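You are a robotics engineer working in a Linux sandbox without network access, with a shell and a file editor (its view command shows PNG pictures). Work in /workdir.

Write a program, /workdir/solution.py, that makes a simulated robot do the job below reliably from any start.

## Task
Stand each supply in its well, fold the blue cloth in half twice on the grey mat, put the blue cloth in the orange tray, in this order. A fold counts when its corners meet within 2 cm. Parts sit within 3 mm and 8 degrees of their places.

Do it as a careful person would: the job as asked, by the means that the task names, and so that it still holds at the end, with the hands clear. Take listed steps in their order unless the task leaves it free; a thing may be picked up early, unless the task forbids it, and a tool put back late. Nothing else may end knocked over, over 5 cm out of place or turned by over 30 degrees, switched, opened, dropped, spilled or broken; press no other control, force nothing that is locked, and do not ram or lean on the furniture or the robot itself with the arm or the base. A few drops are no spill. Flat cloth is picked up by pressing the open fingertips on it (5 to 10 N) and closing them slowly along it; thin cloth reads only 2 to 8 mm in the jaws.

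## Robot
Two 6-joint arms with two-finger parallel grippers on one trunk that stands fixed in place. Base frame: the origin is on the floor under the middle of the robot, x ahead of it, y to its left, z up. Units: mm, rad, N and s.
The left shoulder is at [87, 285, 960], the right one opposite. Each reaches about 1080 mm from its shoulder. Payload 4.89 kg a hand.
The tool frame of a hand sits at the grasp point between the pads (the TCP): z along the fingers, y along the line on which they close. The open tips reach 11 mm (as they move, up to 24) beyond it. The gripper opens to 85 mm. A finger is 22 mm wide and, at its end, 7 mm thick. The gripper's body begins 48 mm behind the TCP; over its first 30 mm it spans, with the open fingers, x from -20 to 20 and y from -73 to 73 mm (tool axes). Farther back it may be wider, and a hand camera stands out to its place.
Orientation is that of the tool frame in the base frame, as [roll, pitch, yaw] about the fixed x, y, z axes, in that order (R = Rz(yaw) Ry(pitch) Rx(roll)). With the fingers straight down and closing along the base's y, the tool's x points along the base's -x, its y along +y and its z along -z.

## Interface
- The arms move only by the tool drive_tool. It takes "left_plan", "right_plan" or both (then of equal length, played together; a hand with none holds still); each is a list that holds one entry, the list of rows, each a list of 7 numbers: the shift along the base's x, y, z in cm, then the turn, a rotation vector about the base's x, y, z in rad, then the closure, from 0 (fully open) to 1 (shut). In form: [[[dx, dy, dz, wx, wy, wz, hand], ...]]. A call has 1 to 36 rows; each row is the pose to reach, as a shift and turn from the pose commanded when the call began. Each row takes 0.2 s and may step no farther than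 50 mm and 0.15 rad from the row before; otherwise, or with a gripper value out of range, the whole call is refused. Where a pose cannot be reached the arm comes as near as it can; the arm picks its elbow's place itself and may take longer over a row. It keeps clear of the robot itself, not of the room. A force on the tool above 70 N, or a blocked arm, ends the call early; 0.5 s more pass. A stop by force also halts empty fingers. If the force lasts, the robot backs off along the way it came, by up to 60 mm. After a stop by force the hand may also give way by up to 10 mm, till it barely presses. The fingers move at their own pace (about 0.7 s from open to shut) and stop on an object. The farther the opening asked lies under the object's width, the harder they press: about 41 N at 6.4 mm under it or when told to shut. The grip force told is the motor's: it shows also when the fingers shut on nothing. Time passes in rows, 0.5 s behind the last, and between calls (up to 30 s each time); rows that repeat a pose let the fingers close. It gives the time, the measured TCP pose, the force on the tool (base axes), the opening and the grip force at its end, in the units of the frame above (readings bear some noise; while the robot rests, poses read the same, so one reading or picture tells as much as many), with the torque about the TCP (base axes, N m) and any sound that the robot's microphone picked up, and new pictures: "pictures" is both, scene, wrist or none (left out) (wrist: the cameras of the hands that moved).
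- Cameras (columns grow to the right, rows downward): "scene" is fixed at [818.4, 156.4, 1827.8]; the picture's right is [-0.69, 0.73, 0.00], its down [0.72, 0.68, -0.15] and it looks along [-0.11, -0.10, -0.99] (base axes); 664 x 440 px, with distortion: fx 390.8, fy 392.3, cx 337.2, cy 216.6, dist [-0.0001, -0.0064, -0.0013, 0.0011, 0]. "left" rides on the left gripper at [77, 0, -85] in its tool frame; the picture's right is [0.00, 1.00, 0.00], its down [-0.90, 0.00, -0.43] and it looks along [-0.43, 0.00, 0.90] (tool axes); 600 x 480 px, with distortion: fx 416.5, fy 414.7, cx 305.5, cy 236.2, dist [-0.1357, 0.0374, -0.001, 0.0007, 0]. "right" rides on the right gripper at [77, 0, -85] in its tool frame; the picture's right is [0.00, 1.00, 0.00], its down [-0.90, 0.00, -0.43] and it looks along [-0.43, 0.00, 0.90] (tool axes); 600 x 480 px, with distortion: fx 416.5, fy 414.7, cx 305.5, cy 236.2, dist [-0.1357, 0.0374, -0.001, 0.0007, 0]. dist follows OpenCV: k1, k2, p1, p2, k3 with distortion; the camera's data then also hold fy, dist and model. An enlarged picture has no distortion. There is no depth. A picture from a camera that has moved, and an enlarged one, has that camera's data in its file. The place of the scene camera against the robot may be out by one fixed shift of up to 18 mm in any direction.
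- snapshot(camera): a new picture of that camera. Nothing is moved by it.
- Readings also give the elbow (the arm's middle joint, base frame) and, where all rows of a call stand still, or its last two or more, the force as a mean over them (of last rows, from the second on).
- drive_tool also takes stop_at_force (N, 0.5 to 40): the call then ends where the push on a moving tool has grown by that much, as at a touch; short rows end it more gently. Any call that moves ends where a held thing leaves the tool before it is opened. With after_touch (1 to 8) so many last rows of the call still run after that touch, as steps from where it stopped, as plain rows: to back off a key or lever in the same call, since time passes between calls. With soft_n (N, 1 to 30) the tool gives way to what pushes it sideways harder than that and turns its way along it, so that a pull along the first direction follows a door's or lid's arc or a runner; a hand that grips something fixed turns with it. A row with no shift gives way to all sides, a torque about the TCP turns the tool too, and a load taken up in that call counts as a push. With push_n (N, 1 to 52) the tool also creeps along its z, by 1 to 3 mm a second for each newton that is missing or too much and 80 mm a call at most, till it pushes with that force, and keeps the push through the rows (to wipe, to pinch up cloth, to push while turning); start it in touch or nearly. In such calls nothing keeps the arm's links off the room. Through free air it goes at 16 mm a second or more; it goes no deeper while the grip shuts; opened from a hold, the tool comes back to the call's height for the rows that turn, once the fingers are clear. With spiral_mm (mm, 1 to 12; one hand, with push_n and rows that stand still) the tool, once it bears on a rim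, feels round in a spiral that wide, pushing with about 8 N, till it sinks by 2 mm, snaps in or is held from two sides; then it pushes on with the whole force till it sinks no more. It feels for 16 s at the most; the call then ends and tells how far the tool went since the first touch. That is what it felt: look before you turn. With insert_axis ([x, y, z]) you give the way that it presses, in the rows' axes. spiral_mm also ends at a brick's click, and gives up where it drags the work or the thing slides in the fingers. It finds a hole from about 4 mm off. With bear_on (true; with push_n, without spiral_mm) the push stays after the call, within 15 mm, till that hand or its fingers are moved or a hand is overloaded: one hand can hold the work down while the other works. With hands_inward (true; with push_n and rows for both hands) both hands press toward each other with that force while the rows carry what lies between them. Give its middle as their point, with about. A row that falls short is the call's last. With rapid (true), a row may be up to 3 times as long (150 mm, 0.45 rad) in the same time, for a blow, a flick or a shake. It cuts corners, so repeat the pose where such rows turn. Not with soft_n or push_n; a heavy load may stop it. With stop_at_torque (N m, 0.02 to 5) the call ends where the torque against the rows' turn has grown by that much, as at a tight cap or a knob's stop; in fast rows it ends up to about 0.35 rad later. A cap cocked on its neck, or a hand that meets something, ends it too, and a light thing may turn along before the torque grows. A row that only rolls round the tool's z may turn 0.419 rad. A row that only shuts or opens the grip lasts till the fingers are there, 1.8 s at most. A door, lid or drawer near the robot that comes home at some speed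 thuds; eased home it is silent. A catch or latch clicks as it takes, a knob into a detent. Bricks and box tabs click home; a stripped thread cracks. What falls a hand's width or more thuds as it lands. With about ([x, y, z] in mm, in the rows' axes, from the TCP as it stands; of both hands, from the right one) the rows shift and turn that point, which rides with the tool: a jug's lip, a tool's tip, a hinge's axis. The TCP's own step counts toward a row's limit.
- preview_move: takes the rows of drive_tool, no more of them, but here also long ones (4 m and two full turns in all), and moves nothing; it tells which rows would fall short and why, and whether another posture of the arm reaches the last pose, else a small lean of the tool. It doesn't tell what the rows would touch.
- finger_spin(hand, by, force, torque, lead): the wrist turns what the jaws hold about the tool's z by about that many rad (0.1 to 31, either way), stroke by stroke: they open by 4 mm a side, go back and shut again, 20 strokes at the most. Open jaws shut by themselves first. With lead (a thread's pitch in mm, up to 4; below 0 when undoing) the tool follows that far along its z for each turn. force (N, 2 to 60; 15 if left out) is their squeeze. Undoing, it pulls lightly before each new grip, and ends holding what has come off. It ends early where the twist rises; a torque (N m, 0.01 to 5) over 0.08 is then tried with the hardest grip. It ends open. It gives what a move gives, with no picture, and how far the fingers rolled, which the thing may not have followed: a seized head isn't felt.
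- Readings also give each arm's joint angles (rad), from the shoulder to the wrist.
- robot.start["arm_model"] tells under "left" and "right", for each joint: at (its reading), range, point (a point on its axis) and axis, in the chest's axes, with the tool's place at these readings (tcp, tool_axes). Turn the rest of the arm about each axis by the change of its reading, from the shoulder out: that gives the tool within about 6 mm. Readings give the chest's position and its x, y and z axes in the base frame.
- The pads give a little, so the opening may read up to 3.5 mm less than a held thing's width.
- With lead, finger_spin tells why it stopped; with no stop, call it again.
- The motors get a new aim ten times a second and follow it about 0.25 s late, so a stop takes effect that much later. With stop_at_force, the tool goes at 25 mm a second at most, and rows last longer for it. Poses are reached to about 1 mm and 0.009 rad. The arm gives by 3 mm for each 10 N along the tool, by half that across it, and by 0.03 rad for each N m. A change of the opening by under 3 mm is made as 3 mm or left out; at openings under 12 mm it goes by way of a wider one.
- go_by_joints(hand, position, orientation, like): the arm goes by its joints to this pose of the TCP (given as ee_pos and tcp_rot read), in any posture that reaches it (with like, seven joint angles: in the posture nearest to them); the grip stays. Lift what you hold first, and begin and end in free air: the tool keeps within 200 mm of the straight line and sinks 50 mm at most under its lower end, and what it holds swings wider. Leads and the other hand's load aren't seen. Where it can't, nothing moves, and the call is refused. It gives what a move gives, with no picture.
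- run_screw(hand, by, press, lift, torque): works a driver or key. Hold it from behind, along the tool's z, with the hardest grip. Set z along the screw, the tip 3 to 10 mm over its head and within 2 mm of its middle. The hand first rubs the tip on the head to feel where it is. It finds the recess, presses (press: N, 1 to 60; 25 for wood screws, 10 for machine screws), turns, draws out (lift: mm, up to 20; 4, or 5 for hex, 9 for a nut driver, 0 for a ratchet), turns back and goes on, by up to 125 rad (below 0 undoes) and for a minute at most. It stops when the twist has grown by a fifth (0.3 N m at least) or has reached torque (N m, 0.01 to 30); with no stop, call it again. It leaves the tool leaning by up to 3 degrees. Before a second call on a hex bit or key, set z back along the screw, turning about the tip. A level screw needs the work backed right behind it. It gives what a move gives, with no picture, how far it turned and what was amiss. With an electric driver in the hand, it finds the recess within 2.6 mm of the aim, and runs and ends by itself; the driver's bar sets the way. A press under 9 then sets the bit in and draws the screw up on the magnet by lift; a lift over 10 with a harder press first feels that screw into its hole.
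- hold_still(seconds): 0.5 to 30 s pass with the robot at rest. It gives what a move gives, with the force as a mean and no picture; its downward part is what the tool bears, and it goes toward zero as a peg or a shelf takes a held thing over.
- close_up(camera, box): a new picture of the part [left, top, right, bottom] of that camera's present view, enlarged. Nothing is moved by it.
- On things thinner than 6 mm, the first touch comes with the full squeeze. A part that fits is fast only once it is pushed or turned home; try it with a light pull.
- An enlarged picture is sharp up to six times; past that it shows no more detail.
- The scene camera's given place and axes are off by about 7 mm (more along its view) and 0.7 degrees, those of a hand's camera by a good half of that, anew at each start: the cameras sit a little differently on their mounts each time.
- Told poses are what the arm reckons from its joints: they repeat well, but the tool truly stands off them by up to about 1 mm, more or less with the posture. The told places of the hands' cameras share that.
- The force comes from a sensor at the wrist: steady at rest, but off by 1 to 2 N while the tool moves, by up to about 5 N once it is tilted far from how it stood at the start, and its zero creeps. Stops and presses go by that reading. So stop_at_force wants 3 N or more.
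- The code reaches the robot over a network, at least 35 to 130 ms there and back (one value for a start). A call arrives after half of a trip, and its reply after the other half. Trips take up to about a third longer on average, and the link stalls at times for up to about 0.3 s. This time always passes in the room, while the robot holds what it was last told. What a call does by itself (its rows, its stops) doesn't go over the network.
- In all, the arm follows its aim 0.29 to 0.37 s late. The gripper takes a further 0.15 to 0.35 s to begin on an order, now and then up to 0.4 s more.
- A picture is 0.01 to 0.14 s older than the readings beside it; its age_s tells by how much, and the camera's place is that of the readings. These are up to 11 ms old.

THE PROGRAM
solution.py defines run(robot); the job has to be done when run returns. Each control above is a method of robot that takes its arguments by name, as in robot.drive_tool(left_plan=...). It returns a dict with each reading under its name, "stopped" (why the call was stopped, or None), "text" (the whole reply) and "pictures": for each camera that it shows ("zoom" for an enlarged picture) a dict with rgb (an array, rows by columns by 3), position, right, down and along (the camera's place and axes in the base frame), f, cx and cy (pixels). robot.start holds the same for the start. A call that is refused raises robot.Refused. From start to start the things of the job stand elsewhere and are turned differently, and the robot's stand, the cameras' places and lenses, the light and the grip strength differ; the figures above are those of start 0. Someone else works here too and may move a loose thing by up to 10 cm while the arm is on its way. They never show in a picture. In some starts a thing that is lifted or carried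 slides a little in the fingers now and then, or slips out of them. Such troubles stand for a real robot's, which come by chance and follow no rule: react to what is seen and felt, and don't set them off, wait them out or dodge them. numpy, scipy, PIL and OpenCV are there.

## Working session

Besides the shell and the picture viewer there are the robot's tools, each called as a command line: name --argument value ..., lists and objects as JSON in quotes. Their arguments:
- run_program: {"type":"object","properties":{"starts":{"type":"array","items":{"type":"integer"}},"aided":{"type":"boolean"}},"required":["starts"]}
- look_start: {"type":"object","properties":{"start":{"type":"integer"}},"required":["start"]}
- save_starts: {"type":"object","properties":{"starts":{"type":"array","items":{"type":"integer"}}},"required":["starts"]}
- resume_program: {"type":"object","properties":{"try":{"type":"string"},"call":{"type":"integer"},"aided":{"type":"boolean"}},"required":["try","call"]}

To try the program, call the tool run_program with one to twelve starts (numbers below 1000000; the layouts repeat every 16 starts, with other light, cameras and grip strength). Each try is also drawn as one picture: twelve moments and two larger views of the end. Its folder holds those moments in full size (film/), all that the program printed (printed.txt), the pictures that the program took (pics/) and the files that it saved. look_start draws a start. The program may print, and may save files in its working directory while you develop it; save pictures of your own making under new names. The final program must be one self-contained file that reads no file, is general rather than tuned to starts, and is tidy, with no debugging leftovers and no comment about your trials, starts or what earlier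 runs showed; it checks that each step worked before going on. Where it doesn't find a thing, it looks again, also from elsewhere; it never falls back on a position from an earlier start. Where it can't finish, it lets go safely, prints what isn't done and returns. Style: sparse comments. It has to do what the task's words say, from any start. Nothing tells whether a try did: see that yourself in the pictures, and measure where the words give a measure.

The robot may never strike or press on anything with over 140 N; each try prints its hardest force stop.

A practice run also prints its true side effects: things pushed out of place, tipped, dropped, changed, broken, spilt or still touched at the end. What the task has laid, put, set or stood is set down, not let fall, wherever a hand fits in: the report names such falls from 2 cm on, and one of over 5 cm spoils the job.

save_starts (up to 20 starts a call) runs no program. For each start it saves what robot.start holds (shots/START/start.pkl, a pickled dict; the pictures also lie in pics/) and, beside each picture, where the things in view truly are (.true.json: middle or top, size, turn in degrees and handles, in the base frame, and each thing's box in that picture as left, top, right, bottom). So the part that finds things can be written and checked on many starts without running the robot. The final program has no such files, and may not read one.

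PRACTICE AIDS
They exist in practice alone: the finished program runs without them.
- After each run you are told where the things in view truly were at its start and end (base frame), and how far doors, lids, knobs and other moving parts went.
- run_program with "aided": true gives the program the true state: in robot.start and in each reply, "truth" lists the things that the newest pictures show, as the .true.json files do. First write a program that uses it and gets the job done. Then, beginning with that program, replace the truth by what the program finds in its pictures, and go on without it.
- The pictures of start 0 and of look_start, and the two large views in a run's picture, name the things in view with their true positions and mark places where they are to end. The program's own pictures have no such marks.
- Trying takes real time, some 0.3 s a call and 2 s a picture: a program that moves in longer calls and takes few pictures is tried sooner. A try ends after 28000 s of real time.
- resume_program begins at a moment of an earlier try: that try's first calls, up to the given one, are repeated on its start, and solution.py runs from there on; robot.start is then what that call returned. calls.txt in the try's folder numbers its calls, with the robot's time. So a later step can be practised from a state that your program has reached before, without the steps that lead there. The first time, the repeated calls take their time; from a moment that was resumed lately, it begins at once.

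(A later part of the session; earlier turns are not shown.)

```bash
cd /workdir && cat src/b_plan.py
```

```text
# ---------------------------------------------------------------- planning

# Where a hand is wanted, with the lean along and across its yaw that it would like. With level, the lean
# across is kept. With a hold, it is the fingertips' lower edge that comes to the point.
Wish = namedtuple("Wish", "point yaw tilt level hold", defaults=((0.0, 0.0), False, None))
PAD_HALF_WIDTH = 10.0
TRUNK_CORNER = np.array([105.0, -160.0])
POSE_SCALE = np.array([1, 1, 1, 120, 250, 250])


class Planner:
    """Finds leans and ways that are in reach and keep clear of the table, the things and the other arm."""

    def __init__(self, body, table):
        self.body = body
        self.table = table
        self.front = np.zeros(3)
        self.things = np.zeros((0, 4))
        self.refused = {h: [] for h in HANDS}
        self.random = np.random.default_rng(0)

    def clear(self, hand, pose, spare=12.0):
        """The arm's balls if it can take the pose, else None."""
        arm = self.body.arm[hand]
        if arm.spare(pose) < spare or any(norm((pose - bad) * POSE_SCALE) < 70 for bad in self.refused[hand]):
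            return None
        balls = arm.balls(pose)
        away = np.hypot(np.maximum(self.front[2] - balls[:, :2] @ self.front[:2], 0), np.maximum(balls[:, 2] - self.table, 0))
        trunk = np.linalg.norm(np.maximum((balls[:, :3] - arm.base)[:, ::2] - TRUNK_CORNER, 0), axis=1)
        if (np.minimum(away, trunk) - balls[:, 3])[:FINGERS.start].min() < 20 or gap(balls[KNUCKLES], balls[FOREARM]) < 34:
            return None
        return balls if gap(balls, self.things) > 0 else None

    def choices(self, hand, wish, before):
        """Yields cost, pose and balls of the leans that the arm can take, cheapest first."""
        way = along(wish.yaw)
        more = np.array(list(product(np.arange(-7, 8) * 0.09, [0.0] if wish.level else np.arange(-5, 6) * 0.14)))
        leans = (more + wish.tilt) @ [way, across(way)]
        costs = more ** 2 @ [3.0, 1.0] + (0 if before is None else 0.3 * ((leans - before[4:]) ** 2).sum(1))
        for i in np.argsort(costs):
            pose, size = make_pose(wish.point, wish.yaw, leans[i]), norm(leans[i])
            if size > max(0.85, norm(wish.tilt) + 0.05):
                continue
            poses = [pose]
            if wish.hold:
                tilt = leans[i] @ way
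                edge = np.clip(tilt / 0.2, -0.8, 0.8)
                pose = shifted(pose, PAD_HALF_WIDTH * at(edge * way + abs(edge) * wish.hold.deeper, abs(tilt)))
                poses = [pose, shifted(pose, -wish.hold.stroke)]
            balls = [self.clear(hand, p) for p in poses]
            if all(b is not None for b in balls):
                yield costs[i], pose, np.vstack(balls)

    def frame(self, wishes, before=None):
        """The cheapest poses for the wishes, with their cost. A hand with no wish is drawn back."""
        sources = [self.choices(h, wishes[h], before and before[h]) if h in wishes
                   else iter([(0.0, None, self.body.arm[h].balls(self.drawn_back(h)))]) for h in HANDS]
        lists = [[], []]
        for count in (1, 14):
            for found, source in zip(lists, sources):
                found += islice(source, count)
                if not found:
                    return np.inf, None
            for pair in sorted(product(*lists), key=lambda pair: pair[0][0] + pair[1][0]):
                if gap(pair[0][2], pair[1][2]) > 14:
                    poses = {h: choice[1] for h, choice in zip(HANDS, pair) if h in wishes}
                    if before is None or self.passable(before, poses):
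                        return pair[0][0] + pair[1][0], poses
        return np.inf, None

    def frames(self, steps, before=None, limit=np.inf):
        total, frames = 0.0, []
        for wishes in steps:
            cost, before = self.frame(wishes, before)
            total += cost
            if total >= limit:
                return np.inf, None
            frames.append(before)
        return total, frames

    def passable(self, start, end, least=None):
        start, end = {**self.body.aim, **start}, {**self.body.aim, **end}
        count = int(max(norm((end[h] - start[h]) * POSE_SCALE) for h in HANDS) / 35) + 2
        least = least or min(6.0, gap(*(self.body.arm[h].balls(start[h]) for h in HANDS)))
        for part in np.arange(count, 0, -1) / count:
            balls = [self.clear(h, start[h] + (end[h] - start[h]) * part, 4.0) for h in HANDS]
            if any(b is None for b in balls) or gap(*balls) < least:
                return False
        return True

    def routes(self, start, goal):
        high = [{h: raised(f[h], max(0.0, self.table + 190 - f[h][2])) for h in goal} for f in (start, goal)]
        drawn = {h: self.drawn_back(h) for h in goal}
        yield from ([], high[1:], high[:1], high)
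        for h, k in product(goal, repeat=2):
            yield [high[0], {**high[0], h: high[1][h]}, high[1]]
            yield [high[0], {**high[0], h: drawn[h]}, drawn, {**drawn, k: high[1][k]}, high[1]]
        yield from self.detours(start, goal)

    def detours(self, start, goal):
        """Grows random ways from both ends till they can be joined."""
        trees = [[start]], [[goal]]
        for k in range(600):
            grown, other = trees[k % 2], trees[1 - k % 2]
            way = grown[self.random.integers(len(grown))]
            hand = self.random.choice(list(goal))
            step = (self.drawn_back(hand) - way[-1][hand]) * self.random.random(6) + self.random.normal(0, 50, 6) / POSE_SCALE
            node = {**way[-1], hand: way[-1][hand] + step * self.random.random()}
            if self.passable(way[-1], node) and self.clear(hand, raised(node[hand], -40)) is not None:
                grown.append(way + [node])
                rest = min(other, key=lambda rest: sum(norm((rest[-1][h] - node[h]) * POSE_SCALE) for h in goal))
                if self.passable(node, rest[-1]):
                    yield (grown[-1] + rest[::-1])[1:-1][::1 - 2 * (k % 2)]

    def travel(self, goal, opening=None):
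        """Takes empty hands to the goal: straight if that is clear, else higher up or by a detour."""
        body = self.body
        if not self.passable(goal, goal, 6.0):
            return False
        for _ in range(3):
            start = {h: body.aim[h] for h in goal}
            for route in self.routes(start, goal):
                if all(self.passable(a, b) for a, b in zip([start] + route, route + [goal])):
                    if not (body.follow(*route, goal, opening=opening, dwell=2) or body.trim(goal)):
                        return True
                    break
            note("TRAVEL TROUBLE", goal); rep(body, "TT")
            short = body.fell_short()
            for hand in goal:
                back = self.drawn_back(hand) - body.aim[hand]
                body.move(hand, shifted(body.aim[hand], [*50 * unit(back[:2]), 25, 0, *back[4:] * 0.15]))
        self.avoid(goal, short)
        return False

    def avoid(self, frame, hands):
        """Keeps later plans away from poses that these hands did not reach."""
        for hand in set(hands) & set(frame):
            if norm(frame[hand] - self.drawn_back(hand)) > 150:
                self.refused[hand].append(frame[hand])

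    def approach(self, frame, opening):
        """Brings the hands to the frame; a hand that has no part in it is drawn back."""
        return self.travel({h: frame[h] if h in frame else self.drawn_back(h) for h in HANDS}, opening)

    def drawn_back(self, hand):
        return make_pose(self.body.arm[hand].base + [430.0, 0.0, 80.0], 0.0)

    def park(self, hands=HANDS):
        return self.travel({h: self.drawn_back(h) for h in hands})

    def camera_pose(self, hand, target, bearing, slant, distance, above=0.0):
        """A pose from which the hand camera sees the target, that angle above the picture's middle."""
        sight = at(along(bearing) * np.sin(slant), -np.cos(slant))
        pose = make_pose(np.zeros(3), bearing, along(bearing) * (slant + above - CAMERA_TILT))
        axes = tool_frame(pose)[1]
        pose[:3] = target - distance * sight - axes @ CAMERA_PLACE + TIP * axes[:, 2]
        return self.body.arm[hand].unwound(pose)
```

```bash
cd /workdir && cat src/e_cloth.py | sed -n 1,380p
```

```text
# ---------------------------------------------------------------- handling the cloth

# Fingertips on the cloth: the point between them, the heading they close along, the heading that is to lie
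# along the line of the hands, the stroke that leads to the point, and where a leaning hand goes in further.
Hold = namedtuple("Hold", "point axis way stroke deeper", defaults=(None, np.zeros(2), np.zeros(2)))

# The cloth ends as a rectangle of width and length that begins margin before the line of the hands.
# It is drawn over the mat by drag; with a span, the hands are first parted about that far, till it is taut.
Job = namedtuple("Job", "width length margin drag span")
SPREAD = Job(SIDE, SIDE, 20.0, 30.0, 190.0)
DRAW_OUT = Job(130.0, 310.0, 15.0, 0.0, None)
Course = namedtuple("Course", "steps frames")
CORNER_INSET = 24.0
PINCH_OPENING = 48.0
PRESS_OPENING = 70.0
PAT_OPENING = 12.0
FLAT_OPENING = 75.0
FLAT_PITCHES = (0.15, 0.3, 0.45, 0.6)
SIDE_OVERHANG = (15.0, 16.5)
TIP_OVERHANG = 30.0
EDGE_GAP = 3.0
MOST_LOOKS = 120
FOLD_INSET = 20.0
FOLD_SHORT = (4.0, 1.0)
STOW_SHORT = 7.0
FOLD_ARC = ((0.03, 28), (0.22, 72), (0.6, 97), (0.81, 60), (1, 16))
# The least that the jaws read on one, two and four layers.
LEAST_THICKNESS = (0.5, 1.9, 3.0)
# How much longer than its share of the sheet the two sides of a neat fold may measure together.
HALF_ALLOWANCE, QUARTER_ALLOWANCE, STOWED_ALLOWANCE = 30.0, 25.0, 20.0


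def corner_hold(point, inward, inset, turn=np.pi / 2):
    """A hold across a corner; turn is the angle from the line of the hands to the corner's inward direction."""
    return Hold(point[:2] + inset * unit(inward), heading(inward) + np.pi / 2, heading(inward) - turn,
                deeper=unit(inward))


def flat_pose(point, way, pitch, splay, flip):
    """Jaws around a sheet that leaves them toward way, pitch below level; splay turns the fingers in its plane."""
    ahead, side = at(np.cos(pitch) * along(way), -np.sin(pitch)), at(across(along(way)), 0)
    y, z = flip * np.cross(ahead, side), np.cos(splay) * ahead + np.sin(splay) * side
    return pose_of(point - PAD_HALF_WIDTH * abs(np.sin(splay)) * ahead, np.c_[np.cross(y, z), y, z])


def scooping(pose, opening):
    """A flat pose shifted so that the lower one of the opened fingertips stands straight under the shut ones."""
    _, closing, fingers = tool_frame(pose)[1].T
    return shifted(pose, 0.94 * (opening / 2 * np.sign(closing[2]) * closing + tip_retreat(opening) * fingers)[:2])


class FromAbove:
    """What the fingertips do on top of the cloth: pinch it up and lay it out, tug it, slide it."""

    def __init__(self, bench):
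        self.bench, self.body, self.plan = bench, bench.body, bench.plan
        self.z = bench.z + 2

    def grasps(self, holds):
        """Ways for the hands to take the holds, as cost and poses in the holds' order, cheapest first."""
        found = []
        for order, flips in product(permutations(HANDS, len(holds)), product((1, -1), repeat=len(holds))):
            wishes = {}
            for hand, hold, flip in zip(order, holds, flips):
                pose = self.body.arm[hand].unwound(make_pose(at(hold.point, self.z), hold.axis + flip * np.pi / 2))
                wishes[hand] = Wish(pose[:3], pose[3], level=True, hold=hold)
            cost, frame = self.plan.frame(wishes)
            if frame:
                found.append((cost, {h: frame[h] for h in order}))
        return sorted(found, key=lambda grasp: grasp[0])

    def places(self, job):
        """Cost, middle and direction of the spots on the mat where the cloth can lie."""
        found = []
        for turn, x, y in product(np.arange(8) * np.pi / 4, (-75, -45, -15, 20), (-35, 0, 35)):
            half = np.max([abs(turned([job.length / 2, sign * job.width / 2], turn)) for sign in (1, -1)], 0)
            centre, angle = self.bench.middle + turned([x, y], self.bench.angle), self.bench.angle + turn
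            hem = [[*centre + turned([job.length / 2 + job.drag, side], angle), self.z + 40, 25]
                   for side in np.linspace(-0.5, 0.5, 7) * job.width]
            if (abs(np.array([x + 18, y])) + half < MAT_HALF + [12, 0]).all() and gap(np.array(hem), self.plan.things) > 0:
                found.append(((abs(x + 15) + abs(y)) / 400 + 0.02 * abs(wrap(turn)), centre, angle))
        return sorted(found, key=lambda place: place[0])

    def sweep(self, holds, grasp, job, centre, angle):
        """Wishes that lift the holds, bring them over the spot and lay the cloth down behind them."""
        points = np.array([pose[:2] for pose in grasp.values()])
        middle, chord = points.mean(0), points[-1] - points[0]
        first = heading(chord) if len(holds) == 2 else holds[0].way
        turn = wrap(angle - np.pi / 2 - first)
        hang = job.length - 0.6 * job.margin
        line = centre - along(angle) * (job.length / 2 - job.margin)
        top = line + along(angle) * (hang + job.drag)

        def step(centre, part, apart, height, level=False):
            return {h: Wish(at(centre + sign * apart / 2 * along(first + part * turn), pose[2] + height),
                            pose[3] + part * (turn - wrap(hold.way - first)),
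                            (pose[4:] @ along(pose[3]), 0.0), level)
                    for (h, pose), hold, sign in zip(grasp.items(), holds, (-1, 1))}

        close = np.clip(norm(chord) - 30, 95, job.span - 60) if job.span else norm(chord)
        span = job.span or close
        return [step(middle, 0, (close + norm(chord)) / 2, 50), step(middle, 0, close, hang),
                step((middle + top) / 2, 0.5, close, hang + 25), step(top, 1, close, hang + 25),
                step(top, 1, span, hang + 25), step(top, 1, span, hang - 12 - 0.1 * job.drag),
                step((top + line) / 2, 1, span, hang * 0.42), step(line, 1, span, 7, True)]

    def course(self, holds, job):
        """The cheapest course from the holds to a spot on the mat."""
        least, best = np.inf, None
        grasps = self.grasps(holds)
        for (cost, centre, angle), (more, grasp) in product(self.places(job), grasps):
            steps = self.sweep(holds, grasp, job, centre, angle)
            limit = 2 * (least - cost - more)
            if limit > 0 and self.plan.frames(steps[-1:], None, limit)[1]:
                total, frames = self.plan.frames(steps, grasp, limit)
                if frames:
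                    least, best = cost + more + total / 2 - 0.05, Course(steps, [grasp] + frames)
        note("plan", job[:2], least, *([(h, p.round(2)) for h, p in f.items()] for f in (best.frames if best else [])[::8]))
        return best

    def hover(self, frame, opening):
        """Brings the hands over the frame."""
        return any(self.plan.approach({h: raised(pose, height) for h, pose in frame.items()}, opening) for height in (70, 40))

    def touch(self, frame, opening):
        """Sets the open fingertips on the cloth."""
        if not self.hover(frame, opening):
            return False
        self.body.follow({h: raised(pose, 3 - tip_retreat(opening)) for h, pose in frame.items()}, speed=90)
        return True

    def rise(self, hands):
        self.body.follow({h: raised(self.body.aim[h], 70) for h in hands}, speed=110)

    def held(self, hands):
        return all(self.body.width(h) > 0.8 for h in hands)

    def pinch(self, hands):
        """Presses the fingertips down and closes them slowly along the cloth."""
        body = self.body
        body.grip(hands, *[PINCH_OPENING] * 5, *np.arange(PINCH_OPENING, -1, -4), 0, push_n=8)
        rep(body, "pinch", hands)
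        body.follow({h: raised(body.aim[h], 14) for h in hands}, speed=40, opening=0)
        rep(body, "lifted", hands)
        return self.held(hands)

    def stretch(self, course):
        """Parts the hands till the cloth is taut; gives the frames that lay it down at that span."""
        body, frame = self.body, course.frames[5]
        first, second = frame.values()
        ways = {h: sign * unit(second[:3] - first[:3]) for h, sign in zip(frame, (-1, 1))}
        wide = {h: shifted(frame[h], 20 * ways[h]) for h in frame}
        body.follow(frame, *[wide] * self.plan.passable(frame, wide), speed=12, stop_at_force=3.5)
        rep(body, "taut", frame)
        extra = np.mean([(body.aim[h] - frame[h])[:3] @ ways[h] for h in frame]) - 3
        note("extra", extra)
        for level in (True, False):
            steps = [{h: wish._replace(point=wish.point + extra * ways[h], level=level and wish.level)
                      for h, wish in step.items()} for step in course.steps[5:]]
            frames = self.plan.frames(steps, {h: body.aim[h] for h in frame})[1]
            if frames:
                return frames
        note("NOREPLAN")
        return [{h: shifted(pose, np.clip(extra, -4, 0) * ways[h]) for h, pose in f.items()} for f in course.frames[6:]]

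    def alone(self, hand):
        """Takes the cloth over the middle of the mat with one hand, and gives the frames that let it down."""
        pose = self.body.aim[hand]
        for inland, yaw in product((170, 130), (pose[3], self.bench.angle)):
            frames = self.plan.frames([{hand: Wish(at(self.bench.place(inland + more, 0), z), yaw)}
                                       for more, z in ((20, pose[2]), (0, self.z + 25))])[1]
            if frames and self.plan.approach(frames[0], 0):
                return frames[1:]
        return None

    def lower(self, frames):
        """Lays the hanging cloth down; if one of two hands has lost it, well away from the table's edge."""
        for _ in range(2):
            holding = [h for h in frames[0] if self.held([h]) and self.body.aim[h][2] > self.z + 120]
            if len(holding) == 1 < len(frames[0]):
                note("ALONE")
                frames = self.alone(*holding) or frames
            if not self.body.follow(*frames, speed=90, dwell=1):
                break
            rep(self.body, "STOPPED", frames[0])
            frames = frames[-1:]

    def lay_out(self, course, job):
        body, frames = self.body, course.frames
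        hands = list(frames[0])
        if not self.touch(frames[0], PINCH_OPENING):
            return
        if self.pinch(hands):
            if body.follow(*frames[1:5], speed=110, dwell=3):
                rep(body, "STOPPED", hands)
                self.plan.travel(frames[4])
            rep(body, "up", hands)
            if forced("slip"): body.grip(hands[startno() % 2:][:1], 40, 40, 40, 40, 40, 0, 0, 0)
            self.lower(self.stretch(course) if job.span and self.held(hands) else frames[5:])
            rep(body, "down", hands)
        body.grip(hands, 15, 30, 45, 60)
        self.rise(hands)

    def tug(self, ends, amount):
        """Presses on two points and draws them apart."""
        body, way = self.body, unit(ends[1] - ends[0])
        holds = [Hold(end + sign * amount / 2 * way, heading(way) + np.pi / 2, stroke=sign * amount / 2 * way)
                 for end, sign in zip(ends, (-1, 1))]
        for _, frame in self.grasps(holds)[:2]:
            strokes = {h: hold.stroke for h, hold in zip(frame, holds)}
            if self.touch({h: shifted(frame[h], -strokes[h]) for h in frame}, 30):
                body.grip(frame, *[30] * 4, push_n=4)
                body.follow({h: shifted(body.aim[h], strokes[h]) for h in frame}, speed=10, push_n=4, stop_at_force=6)
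                rep(body, "tugged", frame)
                eased = {h: shifted(body.aim[h], at(-unit(strokes[h]), 2)) for h in frame}
                body.follow(eased, {h: raised(eased[h], 70) for h in frame}, speed=110)
                return True
        return False

    def slide(self, holds, *stations):
        """Presses on the holds and takes their middle through stations of place and turn."""
        body, centre = self.body, np.mean([hold.point for hold in holds], 0)
        rows = np.array([[*centre, 0.0]] + [[*place, turn] for place, turn in stations])
        rows = np.vstack([np.linspace(a, b, 3 + int(abs(b[2] - a[2]) / 0.2))[1:] for a, b in zip(rows, rows[1:])])
        least, best = np.inf, None
        for cost, grasp in self.grasps(holds):
            steps = [{h: Wish(at(row[:2] + turned(hold.point - centre, row[2]), self.z), pose[3] + row[2],
                              level=True, hold=hold)
                      for (h, pose), hold in zip(grasp.items(), holds)} for row in rows]
            more, frames = self.plan.frames(steps, grasp, least - cost)
            if frames:
                least, best = cost + more, [grasp] + frames
        note("shove", least, len(holds), stations)
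        if best is None or not self.touch(best[0], PRESS_OPENING):
            return False
        body.grip(best[0], *[PRESS_OPENING] * 5, push_n=4)
        sunk = {h: body.aim[h][2] - pose[2] for h, pose in best[0].items()}
        body.follow(*({h: raised(frame[h], sunk[h]) for h in sunk} for frame in best[1:]), speed=50, dwell=1, push_n=4)
        rep(body, "slid", sunk)
        self.rise(sunk)
        return True

    def brush(self, tip, inward):
        """Strokes outward over a corner, which lays back a tip that is turned up."""
        stroke = -65 * unit(inward)
        for _, frame in self.grasps([Hold(tip, heading(inward), stroke=stroke)]):
            (hand, pose), = frame.items()
            if self.touch({hand: shifted(pose, -stroke)}, 0):
                self.body.move(hand, raised(pose, 2), speed=40)
                rep(self.body, "brushed", [hand])
                return self.rise([hand])

    def pat(self, tip, inward, z):
        """Presses down the layers at a corner, coming over them from the inside."""
        body, inward = self.body, unit(inward)
        for axis in heading(inward) + np.array([0.5, 0.25, 0.75]) * np.pi:
            for _, frame in self.grasps([Hold(tip + 12 * inward, axis, stroke=-25 * inward)]):
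                (hand, pose), = frame.items()
                pose = raised(pose, z - self.z)
                if self.hover({hand: shifted(pose, 25 * inward)}, PAT_OPENING):
                    body.move(hand, shifted(pose, at(25 * inward, 30)), raised(pose, 12), speed=70)
                    body.grip([hand], *[PAT_OPENING] * 8, push_n=8)
                    rep(body, "pat", [hand])
                    return self.rise([hand])


class FromTheEdge:
    """Takes what overhangs the table's edge between the flat fingers, which holds every layer in its place.

    A path is a cost and rows of point, way and pitch.
    """

    def __init__(self, bench):
        self.bench, self.body, self.plan = bench, bench.body, bench.plan
        self.z = bench.z + 2

    def before_edge(self, point, way):
        return point - way * (self.bench.inland(point) + EDGE_GAP) / (way @ self.bench.forward)

    def fold_paths(self, near, far, pull, short):
        """Paths that draw the cloth nearer by pull and bring its overhanging point near that much short of far."""
        way = unit(far - near)
        start = self.before_edge(far, way)
        paths = []
        for first, last in product(FLAT_PITCHES, (2.2, 1.9, 1.6, 1.3, 1.0, 0.75)):
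            chord = far + near - 2 * start - (short + 8 * (1.6 - last)) * way
            arc = [at(start, self.z)] + [at(start - pull * self.bench.forward + part * chord, self.z + height)
                                         for part, height in ((0, 3 + pull / 4), *FOLD_ARC)]
            pitches = np.minimum([first, first + pull / 150, first + 0.15 + pull / 150, 1.1, 1.65, 2.0, last], last)
            paths.append((first + (2.2 - last) / 2, [(point, heading(way), pitch) for point, pitch in zip(arc, pitches)]))
        return paths

    def carry_paths(self, tip, inward, tray, tray_angle):
        """Paths that lift the folded cloth by its overhanging tip and lay it along a diagonal of the tray."""
        start, way = self.before_edge(tip, inward), heading(inward)
        hang = SIDE / np.sqrt(2) - norm(start - tip)
        paths = []
        for first, last, quarter in product(FLAT_PITCHES, (0.9, 1.2), range(4)):
            turn = wrap(tray_angle + (quarter + 0.5) * np.pi / 2 - way)
            end = tray - along(way + turn) * (hang - STOW_SHORT - SIDE / np.sqrt(8))
            top = end + along(way + turn) * (hang + 5)
            if abs(turn) < 1.7:
                rows = [(start, 0, 0, first), (start + 5 * inward, 40, 0, first), (start + 70 * inward, hang + 45, 0, last),
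                        (top, hang + 45, turn, last), (top, hang - 5, turn, last),
                        ((top + end) / 2, 0.6 * hang, turn, last), (end, 16, turn, last)]
                paths.append((first + last / 2 + abs(turn) / 5,
                              [(at(point, self.z + height), way + more, pitch) for point, height, more, pitch in rows]))
        return paths

    def ways(self, hand, paths):
        """Yields cost and poses of the paths that the hand can follow, with its way in and out, cheapest first."""
        options = product(paths, np.arange(-5, 6) * 0.22, (1, -1))
        for (cost, rows), splay, flip in sorted(options, key=lambda option: option[0][0] + option[1] ** 2):
            poses = np.array([flat_pose(*row, splay, flip) for row in rows])
            poses[0] = self.body.arm[hand].unwound(poses[0])
            poses[:, 3] = np.unwrap(poses[:, 3])
            away, closing = unit((poses[-1] - poses[-2])[:2]), tool_frame(poses[-1])[1][:, 1]
            opened = shifted(poses[-1], 9 * at(closing[:2] * np.sign(closing[:2] @ away), abs(closing[2])))
            poses = [shifted(poses[0], -40 * along(rows[0][1])), *poses,
                     opened, shifted(opened, at(16 * away, 6)), shifted(opened, at(16 * away, 60))]
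            if (all(self.plan.clear(hand, pose) is not None for pose in poses[:1] + poses[:0:-1])
                    and self.body.arm[hand].spare(scooping(poses[1], FLAT_OPENING)) > 4):
                yield cost + splay ** 2, poses

    def course(self, *path_lists):
        """Cost and frames of the best way to follow one path from each list."""
        drawn = {h: self.plan.drawn_back(h) for h in HANDS}
        found = []
        for hands in combinations(HANDS, len(path_lists)):
            lists = [[(cost, poses, [self.body.arm[h].balls(pose) for pose in poses[1:-3:2]])
                      for cost, poses in islice(self.ways(h, paths), 5 ** len(hands))] for h, paths in zip(hands, path_lists)]
            for costs, poses, balls in (zip(*ways) for ways in product(*lists)):
                room = min(map(gap, *balls)) if len(hands) == 2 else np.inf
                if room > 8:
                    found.append((sum(costs) + max(40 - room, 0) / 25, [dict(zip(hands, row)) for row in zip(*poses)]))
        for cost, frames in sorted(found, key=lambda way: way[0])[:40]:
            if all(self.plan.passable({**drawn, **a}, {**drawn, **b}, 6.0) for a, b in zip(frames[:1] + frames, frames)):
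                return cost, frames
        return np.inf, None

    def bite(self, course, folds):
        """Shuts the fingers on the overhang and gives the course's frames; lets go again unless all hold it flat."""
        plans = (course()[1] for _ in range(3))
        frames = next((frames for frames in plans if frames and self.plan.approach(frames[0], FLAT_OPENING)), None)
        if frames is None:
            return None
        body, hands = self.body, list(frames[0])
        openings = np.r_[np.arange(FLAT_OPENING, 0, -5), 0, 0, 0]
        poses = {h: [scooping(pose, opening) for opening in openings] for h, pose in frames[1].items()}
        if not body.follow({h: poses[h][0] for h in hands}, speed=60):
            rep(body, "at edge", hands)
            if body.play(poses, dict.fromkeys(hands, openings)):
                body.follow(frames[1], speed=20, opening=0, dwell=3)
        rep(body, "flat pinch", hands)
        self.plan.avoid(frames[1], body.fell_short())
        if all(LEAST_THICKNESS[folds] < body.width(h) < 9 for h in hands):
            return frames
        note("MISSED")
        body.grip(hands, 20, 40, FLAT_OPENING)
        body.follow(frames[0], speed=60)
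        return None

    def carry(self, frames):
        if self.body.follow(*frames, speed=70, dwell=1):
            rep(self.body, "STOPPED", frames[0])
            self.body.follow(frames[-1], speed=70, dwell=1)

    def lay(self, frames):
        """Follows the frames, of which the last three let go and withdraw."""
        body, hands = self.body, list(frames[0])
        self.carry(frames[:-3])
        rep(body, "laid", hands)
        keep("laid", (vdump(body, [body.look(h) for h in hands]), self.bench.white, np.mean([p[:2] for p in frames[-4].values()], 0), self.z, tcloth(body.state), {h: body.pose(h) for h in hands}))
        body.grip(hands, 14, 14)
        body.follow(frames[-3], speed=15, opening=32)
        body.follow(*frames[-2:], speed=70)
```

```bash
cd /workdir && cat src/e_cloth.py | sed -n 380,720p
```

```text
class Cloth:
    """Spreads the cloth, folds it twice and puts it in the tray."""

    def __init__(self, bench):
        self.bench, self.body, self.plan = bench, bench.body, bench.plan
        self.above, self.edge = FromAbove(bench), FromTheEdge(bench)
        self.z = self.above.z
        self.folds, self.open_side = 0, np.zeros(2)
        self.looks, self.fresh_starts, self.brushings = 0, 0, 0

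    def look(self):
        """The cloth as all cameras see it from around the mat; from elsewhere it is fetched."""
        bench = self.bench
        near = bench.middle - 25 * bench.forward
        frame = bench.square(near, (215, 230), self.z)
        while self.looks < MOST_LOOKS:
            self.looks += 1
            bench.stand_back()
            views = [bench.past_arms(frame)] + [self.body.enlarge(view, frame) for view in bench.watch]
            sight = Sight(views, bench.white, near, self.z)
            if len(sight.views) > 1:
                seen(self, views, sight, near)
                return sight
            self.fetch(self.search(near), bench.inland)
        raise Failure("the cloth would not come to lie flat and neat")

    def moves(self, sight, shape):
        """Ways to open the cloth further, as promise, holds and job.

        Two neighbouring corners spread it. Drawn out by the middle of a hem, it tends to show two such corners.
        """
        outline, count = shape.outline, len(shape.outline)
        corners = [corner for corner in sight.corners(shape)[:5] if corner.quality > 0.12]
        note("corners", *[(c.point.round(), round(heading(c.inward), 2), round(c.quality, 2)) for c in corners])
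        indices = [np.linalg.norm(outline - corner.point[:2], axis=1).argmin() for corner in corners]
        spots = [(0.06 * c.quality, i + 115 * sign, np.pi / 2) for c, i in zip(corners, indices) for sign in (1, -1)]
        spots += [(0.06, i, self.plan.random.uniform(-np.pi, np.pi)) for i in self.plan.random.integers(count, size=3)]
        found = []
        for promise, i, turn in spots:
            before, point, after = outline[(i + np.array([-30, 0, 30])) % count]
            found.append((promise, [corner_hold(point, across(after - before), CORNER_INSET, turn)], DRAW_OUT))
        for (a, start), (b, end) in permutations(zip(corners, indices), 2):
            way = (end - start) % count
            if 115 < norm((b.point - a.point)[:2]) < SIDE + 14 and way < 380:
                holds = [corner_hold(c.point, c.inward, CORNER_INSET, k * np.pi / 4) for c, k in ((a, 1), (b, 3))]
                found.append((a.quality * b.quality / (1 + ((way - 240) / 70) ** 4), holds, SPREAD))
        return found

    def bring_in_reach(self, middle, holds, job):
        """Slides the cloth to where the hands can take the holds, and gives the holds' new points."""
        found = []
        for inland, aside, turn in product((150, 110), (0, 60, -60), np.arange(-6, 7) * 0.5):
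            goal = self.bench.place(inland, aside)
            moved = [Hold(goal + turned(h.point - middle, turn), h.axis + turn, h.way + turn, deeper=turned(h.deeper, turn))
                     for h in holds]
            if min(self.bench.inland(h.point) for h in moved) > 45:
                found += [(cost + abs(turn) / 8, goal, turn, moved) for cost, _ in self.above.grasps(moved)[:1]]
        for _, goal, turn, moved in sorted(found, key=lambda place: place[0])[:12]:
            if self.above.course(moved, job) and self.above.slide([Hold(middle, holds[0].axis + np.pi / 2)], (goal, turn)):
                return [h.point for h in moved]
        return []

    def open_further(self, sight, tries):
        """Lifts the cloth and lays it out once. The more it has been slid for better holds, the poorer ones will do."""
        def merit(move):
            promise, holds, _ = move
            again = len(holds) == len(meant) and cdist([h.point for h in holds], meant).min(1).max() < 55
            return promise * (1 + 2 * again) * np.exp(min(0.15 * tries, 0.7) * self.plan.random.normal())

        meant, slides = [], 0
        while True:
            shape = sight.shape()
            moves = sorted(self.moves(sight, shape), key=merit, reverse=True)
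            as_they_lie = [(move, False) for move in moves if slides and move[0] > moves[0][0] / 2.5 ** slides]
            for (_, holds, job), may_slide in as_they_lie + [(move, True) for move in moves]:
                course = min(self.bench.inland(h.point) for h in holds) > 30 and self.above.course(holds, job)
                if course:
                    note("MOVE", _, job[:2], [h.point.round() for h in holds])
                    return self.above.lay_out(course, job)
                meant = may_slide and self.bring_in_reach(shape.outline.mean(0), holds, job)
                if meant:
                    break
            else:
                raise Failure("the cloth lies out of reach")
            sight, slides = self.look(), slides + 1

    def square_up(self, corners, slack):
        """Draws out the side or diagonal that falls short the most; False if none does."""
        sides = np.linalg.norm(corners - np.roll(corners, -1, 0), axis=1)
        diagonals = np.linalg.norm(corners[:2] - corners[2:], axis=1)
        needs = [(SIDE + 1 - side, i, (i + 1) % 4) for i, side in enumerate(sides)]
        needs += [(max(diagonals.mean(), (SIDE + 1) * np.sqrt(2)) - length, i, i + 2) for i, length in enumerate(diagonals)]
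        inner = corners + 0.2 * (corners.mean(0) - corners)
        note("QUAD", sides.round(), diagonals.round())
        return any(need > 4 + slack and self.above.tug(inner[[i, j]], need + 3) for need, i, j in sorted(needs, reverse=True))

    def comb(self, middle, way):
        """Lets the corner on that side hang over the table's edge, where it falls open, and draws the cloth back.

        Gives the turn that this has made.
        """
        bench = self.bench
        turn = wrap(bench.angle + np.pi - way)
        note("COMB")
        if not self.above.slide([Hold(middle, way - np.pi / 2)], *[(bench.place(inland, 0), turn) for inland in (185, 50)]):
            return 0.0
        for inland, axis in product((125, 90, 50), (np.pi / 2, 1.0, -1.0)):
            if self.above.slide([Hold(bench.place(inland, 0), bench.angle + axis)], (bench.place(inland + 140, 0), 0.0)):
                break
        return turn

    def smooth(self, least_share):
        """Combs, brushes and tugs a sheet that is open enough. Gives the last sight, and whether it lies flat and square."""
        tugs, brushes, combed, tugged = 0, 0, [], False
        while True:
            sight = self.look()
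            shape = sight.shape()
            share = area(shape.outline) / SIDE ** 2
            if share < min(least_share + 0.065 * tugs, 0.76):
                return sight, False
            corners = quadrangle(shape)
            middle, spots = corners.mean(0), np.vstack([corners, full_square(shape)])
            allowed = np.repeat([14, 24], 4) + 1.5 * self.brushings
            missing = cdist(spots, shape.outline).min(1) + np.minimum(self.bench.inland(spots), 0) - allowed
            tucked = missing[:8 if tugged else 4].max() > 0
            ways = [heading(spot - middle) for spot in spots]
            combings = np.array([sum(abs(wrap(way - old)) < 0.7 for old in combed) for way in ways])
            turned_up = corners[(missing[:4] > 0) & (combings[:4] > brushes)]
            note("blunt", missing.round(), combings, share)
            if len(turned_up):
                self.above.brush(turned_up[0], middle - turned_up[0])
                self.above.pat(turned_up[0] + 12 * unit(middle - turned_up[0]), middle - turned_up[0], self.z)
                brushes, self.brushings = brushes + 1, self.brushings + 1
            elif tucked and share > 0.76 and len(combed) < (2 if share < 0.84 else 5):
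                way = ways[(missing - 30 * combings).argmax()]
                turn = self.comb(middle, way)
                combed, tugged = [old + turn for old in combed + [way]], False
            elif tugs < 6 + len(combed) and self.square_up(corners, min(tugs, 5) / 2):
                tugs, tugged = tugs + 1, True
            else:
                return sight, share > 0.97 and not tucked

    def spread(self):
        """Opens the cloth till it lies flat and square, and gives its corners."""
        lifts = 0
        while True:
            sight, flat = self.smooth(0.76 - 0.065 * min(lifts, 2))
            if flat:
                return quadrangle(sight.shape())
            self.open_further(sight, lifts)
            lifts += 1

    def fold_course(self, corners, open_side):
        """The corners run anticlockwise from the near left one. If need be, a strip is led by its open side alone."""
        inset = FOLD_INSET * unit(corners[1] - corners[0])
        both = [corners[[0, 3]] + inset, corners[[1, 2]] - inset]
        alone = [corners[[1, 2]] - 2 * inset] if inset @ open_side > 0 else [corners[[0, 3]] + 2 * inset]
        for sides, pull in product([both] + [alone] * int(open_side.any()), (0, 35, 66)):
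            cost, frames = self.edge.course(*(self.edge.fold_paths(*side, pull, FOLD_SHORT[self.folds]) for side in sides))
            if frames:
                return cost + pull / 50 + 3 * (sides is alone), frames
        return np.inf, None

    def at_edge(self, corners, aside):
        """The turn and the new corners that let the first side overhang the table's edge."""
        points = corners - corners.mean(0)
        turn = wrap(self.bench.angle - np.pi / 2 - heading(points[1] - points[0]))
        points = np.array([turned(point, turn) for point in points])
        return turn, points + self.bench.place(-points[0] @ self.bench.forward - SIDE_OVERHANG[self.folds], aside)

    def shove(self, corners, goal, turn):
        """Slides the flat cloth's middle to the goal; an open sheet with both hands if they can."""
        middle, sides = corners.mean(0), [corners[1] - corners[0], corners[2] - corners[1]]
        options = [[Hold(middle + sign * 0.35 * side, heading(side) + np.pi / 2) for sign in (1, -1)]
                   for side in sides if area(corners) > 0.75 * SIDE ** 2]
        return any(self.above.slide(holds, (goal, turn)) for holds in options + [[Hold(middle, heading(sides[1]))]])

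    def fold(self, corners):
        """Slides one end over the table's edge and lays it on the other end."""
        bench = self.bench
        found, costs = [], {}
        room = MAT_HALF[1] - SIDE / 2 / (1 + self.folds)
        for first, aside in product(range(4), (0, -21, 21, -42, 42, -55, 55, -100, 100)):
            points = np.roll(corners, first, 0)
            turn, goal = self.at_edge(points, aside)
            if norm(points[2] - points[1]) > 0.9 * SIDE and abs(aside) <= room:
                if aside not in costs:
                    cost = self.fold_course(goal, turned(self.open_side, turn))[0] + (abs(aside) > room - 10)
                    costs[aside] = min(cost, 20 + self.plan.random.random())
                found.append((costs[aside] + abs(turn) / 3 + norm((goal - points).mean(0)) / 400, points, aside))
        _, corners, aside = min(found, key=lambda way: way[0])
        note("costs", costs)
        for tries in range(4):
            turn, goal = self.at_edge(corners, aside)
            if tries and abs(bench.inland(corners[:2]) + SIDE_OVERHANG[self.folds]).max() < 2.5 + tries:
                break
            if not self.shove(corners, goal.mean(0), turn):
                return False
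            self.open_side = turned(self.open_side, turn)
            rel(self, "edge", bench.forward)
            corners = quadrangle(self.look().shape())
            corners = corners[cdist(goal, corners).argmin(1)]
            note("seen overhang", -bench.inland(corners[:2]))
            for near, far in ((0, 3), (1, 2)):
                corners[near] = corners[far] + unit(corners[near] - corners[far]) * norm(goal[near] - goal[far])
            note("overhang", -bench.inland(corners[:2]), corners.round().ravel())
        pleated = self.folds == 0 and norm(corners[1] - corners[0]) < SIDE - 18
        frames = not pleated and self.edge.bite(lambda: self.fold_course(corners, self.open_side), self.folds)
        if not frames:
            self.shove(corners, corners.mean(0) + 60 * bench.forward, 0.0)
            return False
        shifts = dict(zip(frames[0], self.corrections(corners, frames[1].values())))
        self.edge.lay(frames[2:4] + [{h: shifted(frame[h], shifts[h]) for h in frame} for frame in frames[4:]])
        self.open_side = unit(self.open_side + bench.forward)
        return True

    def corrections(self, corners, poses):
        """Looks at the cloth in the jaws: how far from the planned place each hand has to lay its corner."""
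        bench, axes = self.bench, np.array([self.bench.forward, across(self.bench.forward)])
        view = bench.past_arms(at(1.2 * corners - 0.2 * corners.mean(0), self.z), LINKS)
        keep("held", (vdump(self.body, [view]), bench.white, corners.mean(0), self.z, tcloth(self.body.state), (corners, axes, list(poses))))
        outlines = Sight([view], bench.white, corners.mean(0), self.z + 2 * self.folds).outlines
        errors = corner_errors(np.reshape(outlines, (-1, 2)) @ axes.T, corners @ axes.T)
        shifts = errors[[3, 2]] + errors[:2] * [1, -1]
        shifts = shifts[cdist([pose[:2] for pose in poses], corners[:2]).argmin(1)]
        shifts[:, 1] = shifts[:, 1].mean()
        note("CORR", errors.round(1).ravel(), shifts.round(1).ravel())
        return np.clip(shifts, -10, 10) @ axes

    def flatten(self, corners, z):
        middle = corners.mean(0)
        for corner in corners:
            if (corner - middle) @ self.open_side > 45:
                self.above.pat(corner, middle - corner, z)

    def tray(self):
        for withdraw in (self.plan.park, self.bench.stand_back, self.plan.park):
            withdraw()
            tray = find_tray(self.body.look("scene"), self.bench)
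            if tray:
                return tray
        raise Failure("the tray was not found")

    def stow(self, corners):
        """Slides the open corner over the table's edge, lifts the cloth by it and lays it in the tray."""
        bench, middle, tray = self.bench, corners.mean(0), self.tray()
        inward = middle - corners[(corners @ self.open_side).argmax()]
        found = []
        for swing, aside in product((0, -0.25, 0.25), (0, -45, 45, -90, 90)):
            way = turned(bench.forward, swing)
            tip = bench.place(0, aside) - TIP_OVERHANG * way
            goal, turn = tip + norm(inward) * way, wrap(heading(way) - heading(inward))
            cost = self.edge.course(self.edge.carry_paths(tip, way, *tray))[0]
            found.append((cost + abs(turn) / 6 + abs(swing) / 2 + norm(goal - middle) / 400, goal, turn, tip, way))
        for cost, goal, turn, tip, way in sorted(found, key=lambda way: way[0]):
            if cost < np.inf and self.above.slide([Hold(middle, heading(inward) + np.pi / 2)], (goal, turn)):
                break
        else:
            raise Failure("the tray is out of reach")
        self.open_side = -way
        rel(self, "edge", bench.forward)
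        if norm(self.look().shape().centre - goal) > 12:
            note("MISSED slide")
            return False
        frames = self.edge.bite(lambda: self.edge.course(self.edge.carry_paths(tip, way, *tray)), self.folds)
        if frames is None:
            self.above.slide([Hold(goal, heading(way) + np.pi / 2)], (goal + 80 * bench.forward, 0.0))
            return False
        self.edge.carry(frames[2:5])
        self.open_side = unit(next(iter(frames[-1].values()))[:2] - tray[0])
        shift = tray_shift(self.body.look("scene"), bench, *tray)
        note("tray shift", shift)
        self.edge.lay([{h: shifted(pose, shift) for h, pose in frame.items()} for frame in frames[4:]])
        return True

    def neat(self, shape, z, allowance):
        """Presses the open corners down and tells whether they meet: layers that lie askew make the outline grow."""
        bench, sides = self.bench, np.array([SIDE / self.folds, SIDE / 2])
        rel(self, f'F{self.folds}', self.bench.forward)
        if abs(shape.sides - sides).max() > 25 or shape.fill < 0.85:
            return False
        self.flatten(quadrangle(shape), z)
        rel(self, f'P{self.folds}', self.bench.forward)
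        view = bench.look_down(at(shape.centre, z), 200 + 0.8 * sides[0], 0.12)
        view = self.body.enlarge(view, at(shape.centre + 1.25 * (shape.outline - shape.centre), z))
        keep({HALF_ALLOWANCE: 'f1', QUARTER_ALLOWANCE: 'f2'}.get(allowance, 'tray'), (vdump(self.body, [view]), bench.white, shape.centre, self.z, tcloth(self.body.robot.snapshot(camera='scene')), self.open_side))
        shape = Sight([view], bench.white, shape.centre, z + 2).shape()
        excess = shape.sides - sides
        note("NEAT", self.folds, excess.round(1), round(shape.fill, 3))
        return excess.sum() < allowance + self.fresh_starts / 2 and excess.min() > -4 and shape.fill > 0.9

    def search(self, near):
        """The cloth's shape as the scene camera sees it, near that place or else around the mat."""
        bench = self.bench
        places = [near] + [bench.place(150, aside) for aside in (0, -400, 400)]
        for withdraw, place in product((self.plan.park, bench.stand_back), places):
            withdraw()
            sight = Sight([bench.past_arms(bench.square(place, 330, self.z))], bench.white, place, self.z + 4)
            if sight.views and bench.inland(sight.outlines[0]).max() > 40:
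                return sight.shape()
        raise Failure("the cloth was not found")

    def settled(self):
        """Tells whether the cloth lies folded in the tray; if not, it is brought back to the mat."""
        centre, angle = self.tray()
        halves = np.array([along(angle), across(along(angle))]) * TRAY_SIDE / 2
        shape = self.search((centre + self.bench.middle) / 2)
        if beyond(shape.outline, centre, halves).max() < -4 and self.neat(shape, self.z + 5, STOWED_ALLOWANCE):
            return True
        self.fetch(shape, lambda point: abs(beyond(point, centre, halves)))
        return False

    def fetch(self, shape, room):
        """Pinches the cloth up where there is room, near its open corner, and lays it on the mat."""
        holds = [corner_hold(point, shape.outline.mean(0) - point, 34) for point in shape.outline[::12]]
        holds.sort(key=lambda hold: -10 * min(room(hold.point), 40) - hold.point @ self.open_side)
        course = next(filter(None, (self.above.course([hold], DRAW_OUT) for hold in holds)), None)
        if course:
            self.above.lay_out(course, DRAW_OUT)

    def fold_and_stow(self):
        """Goes on from what each step has left; a fold that is not neat is spread out again."""
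        misses = 0
        while True:
            shape = self.folds and misses < 3 and self.look().shape()
            if shape and self.neat(shape, self.z + 3 * (self.folds - 1), (HALF_ALLOWANCE, QUARTER_ALLOWANCE)[self.folds - 1]):
                corners = quadrangle(shape)
            else:
                self.folds, self.open_side, misses = 0, np.zeros(2), 0
                self.fresh_starts += 1
                corners = self.spread()
            if not (self.fold if self.folds < 2 else self.stow)(corners):
                misses += 1
            elif self.folds < 2:
                self.folds, misses = self.folds + 1, 0
            elif self.settled():
                return
            else:
                self.folds = 0
```

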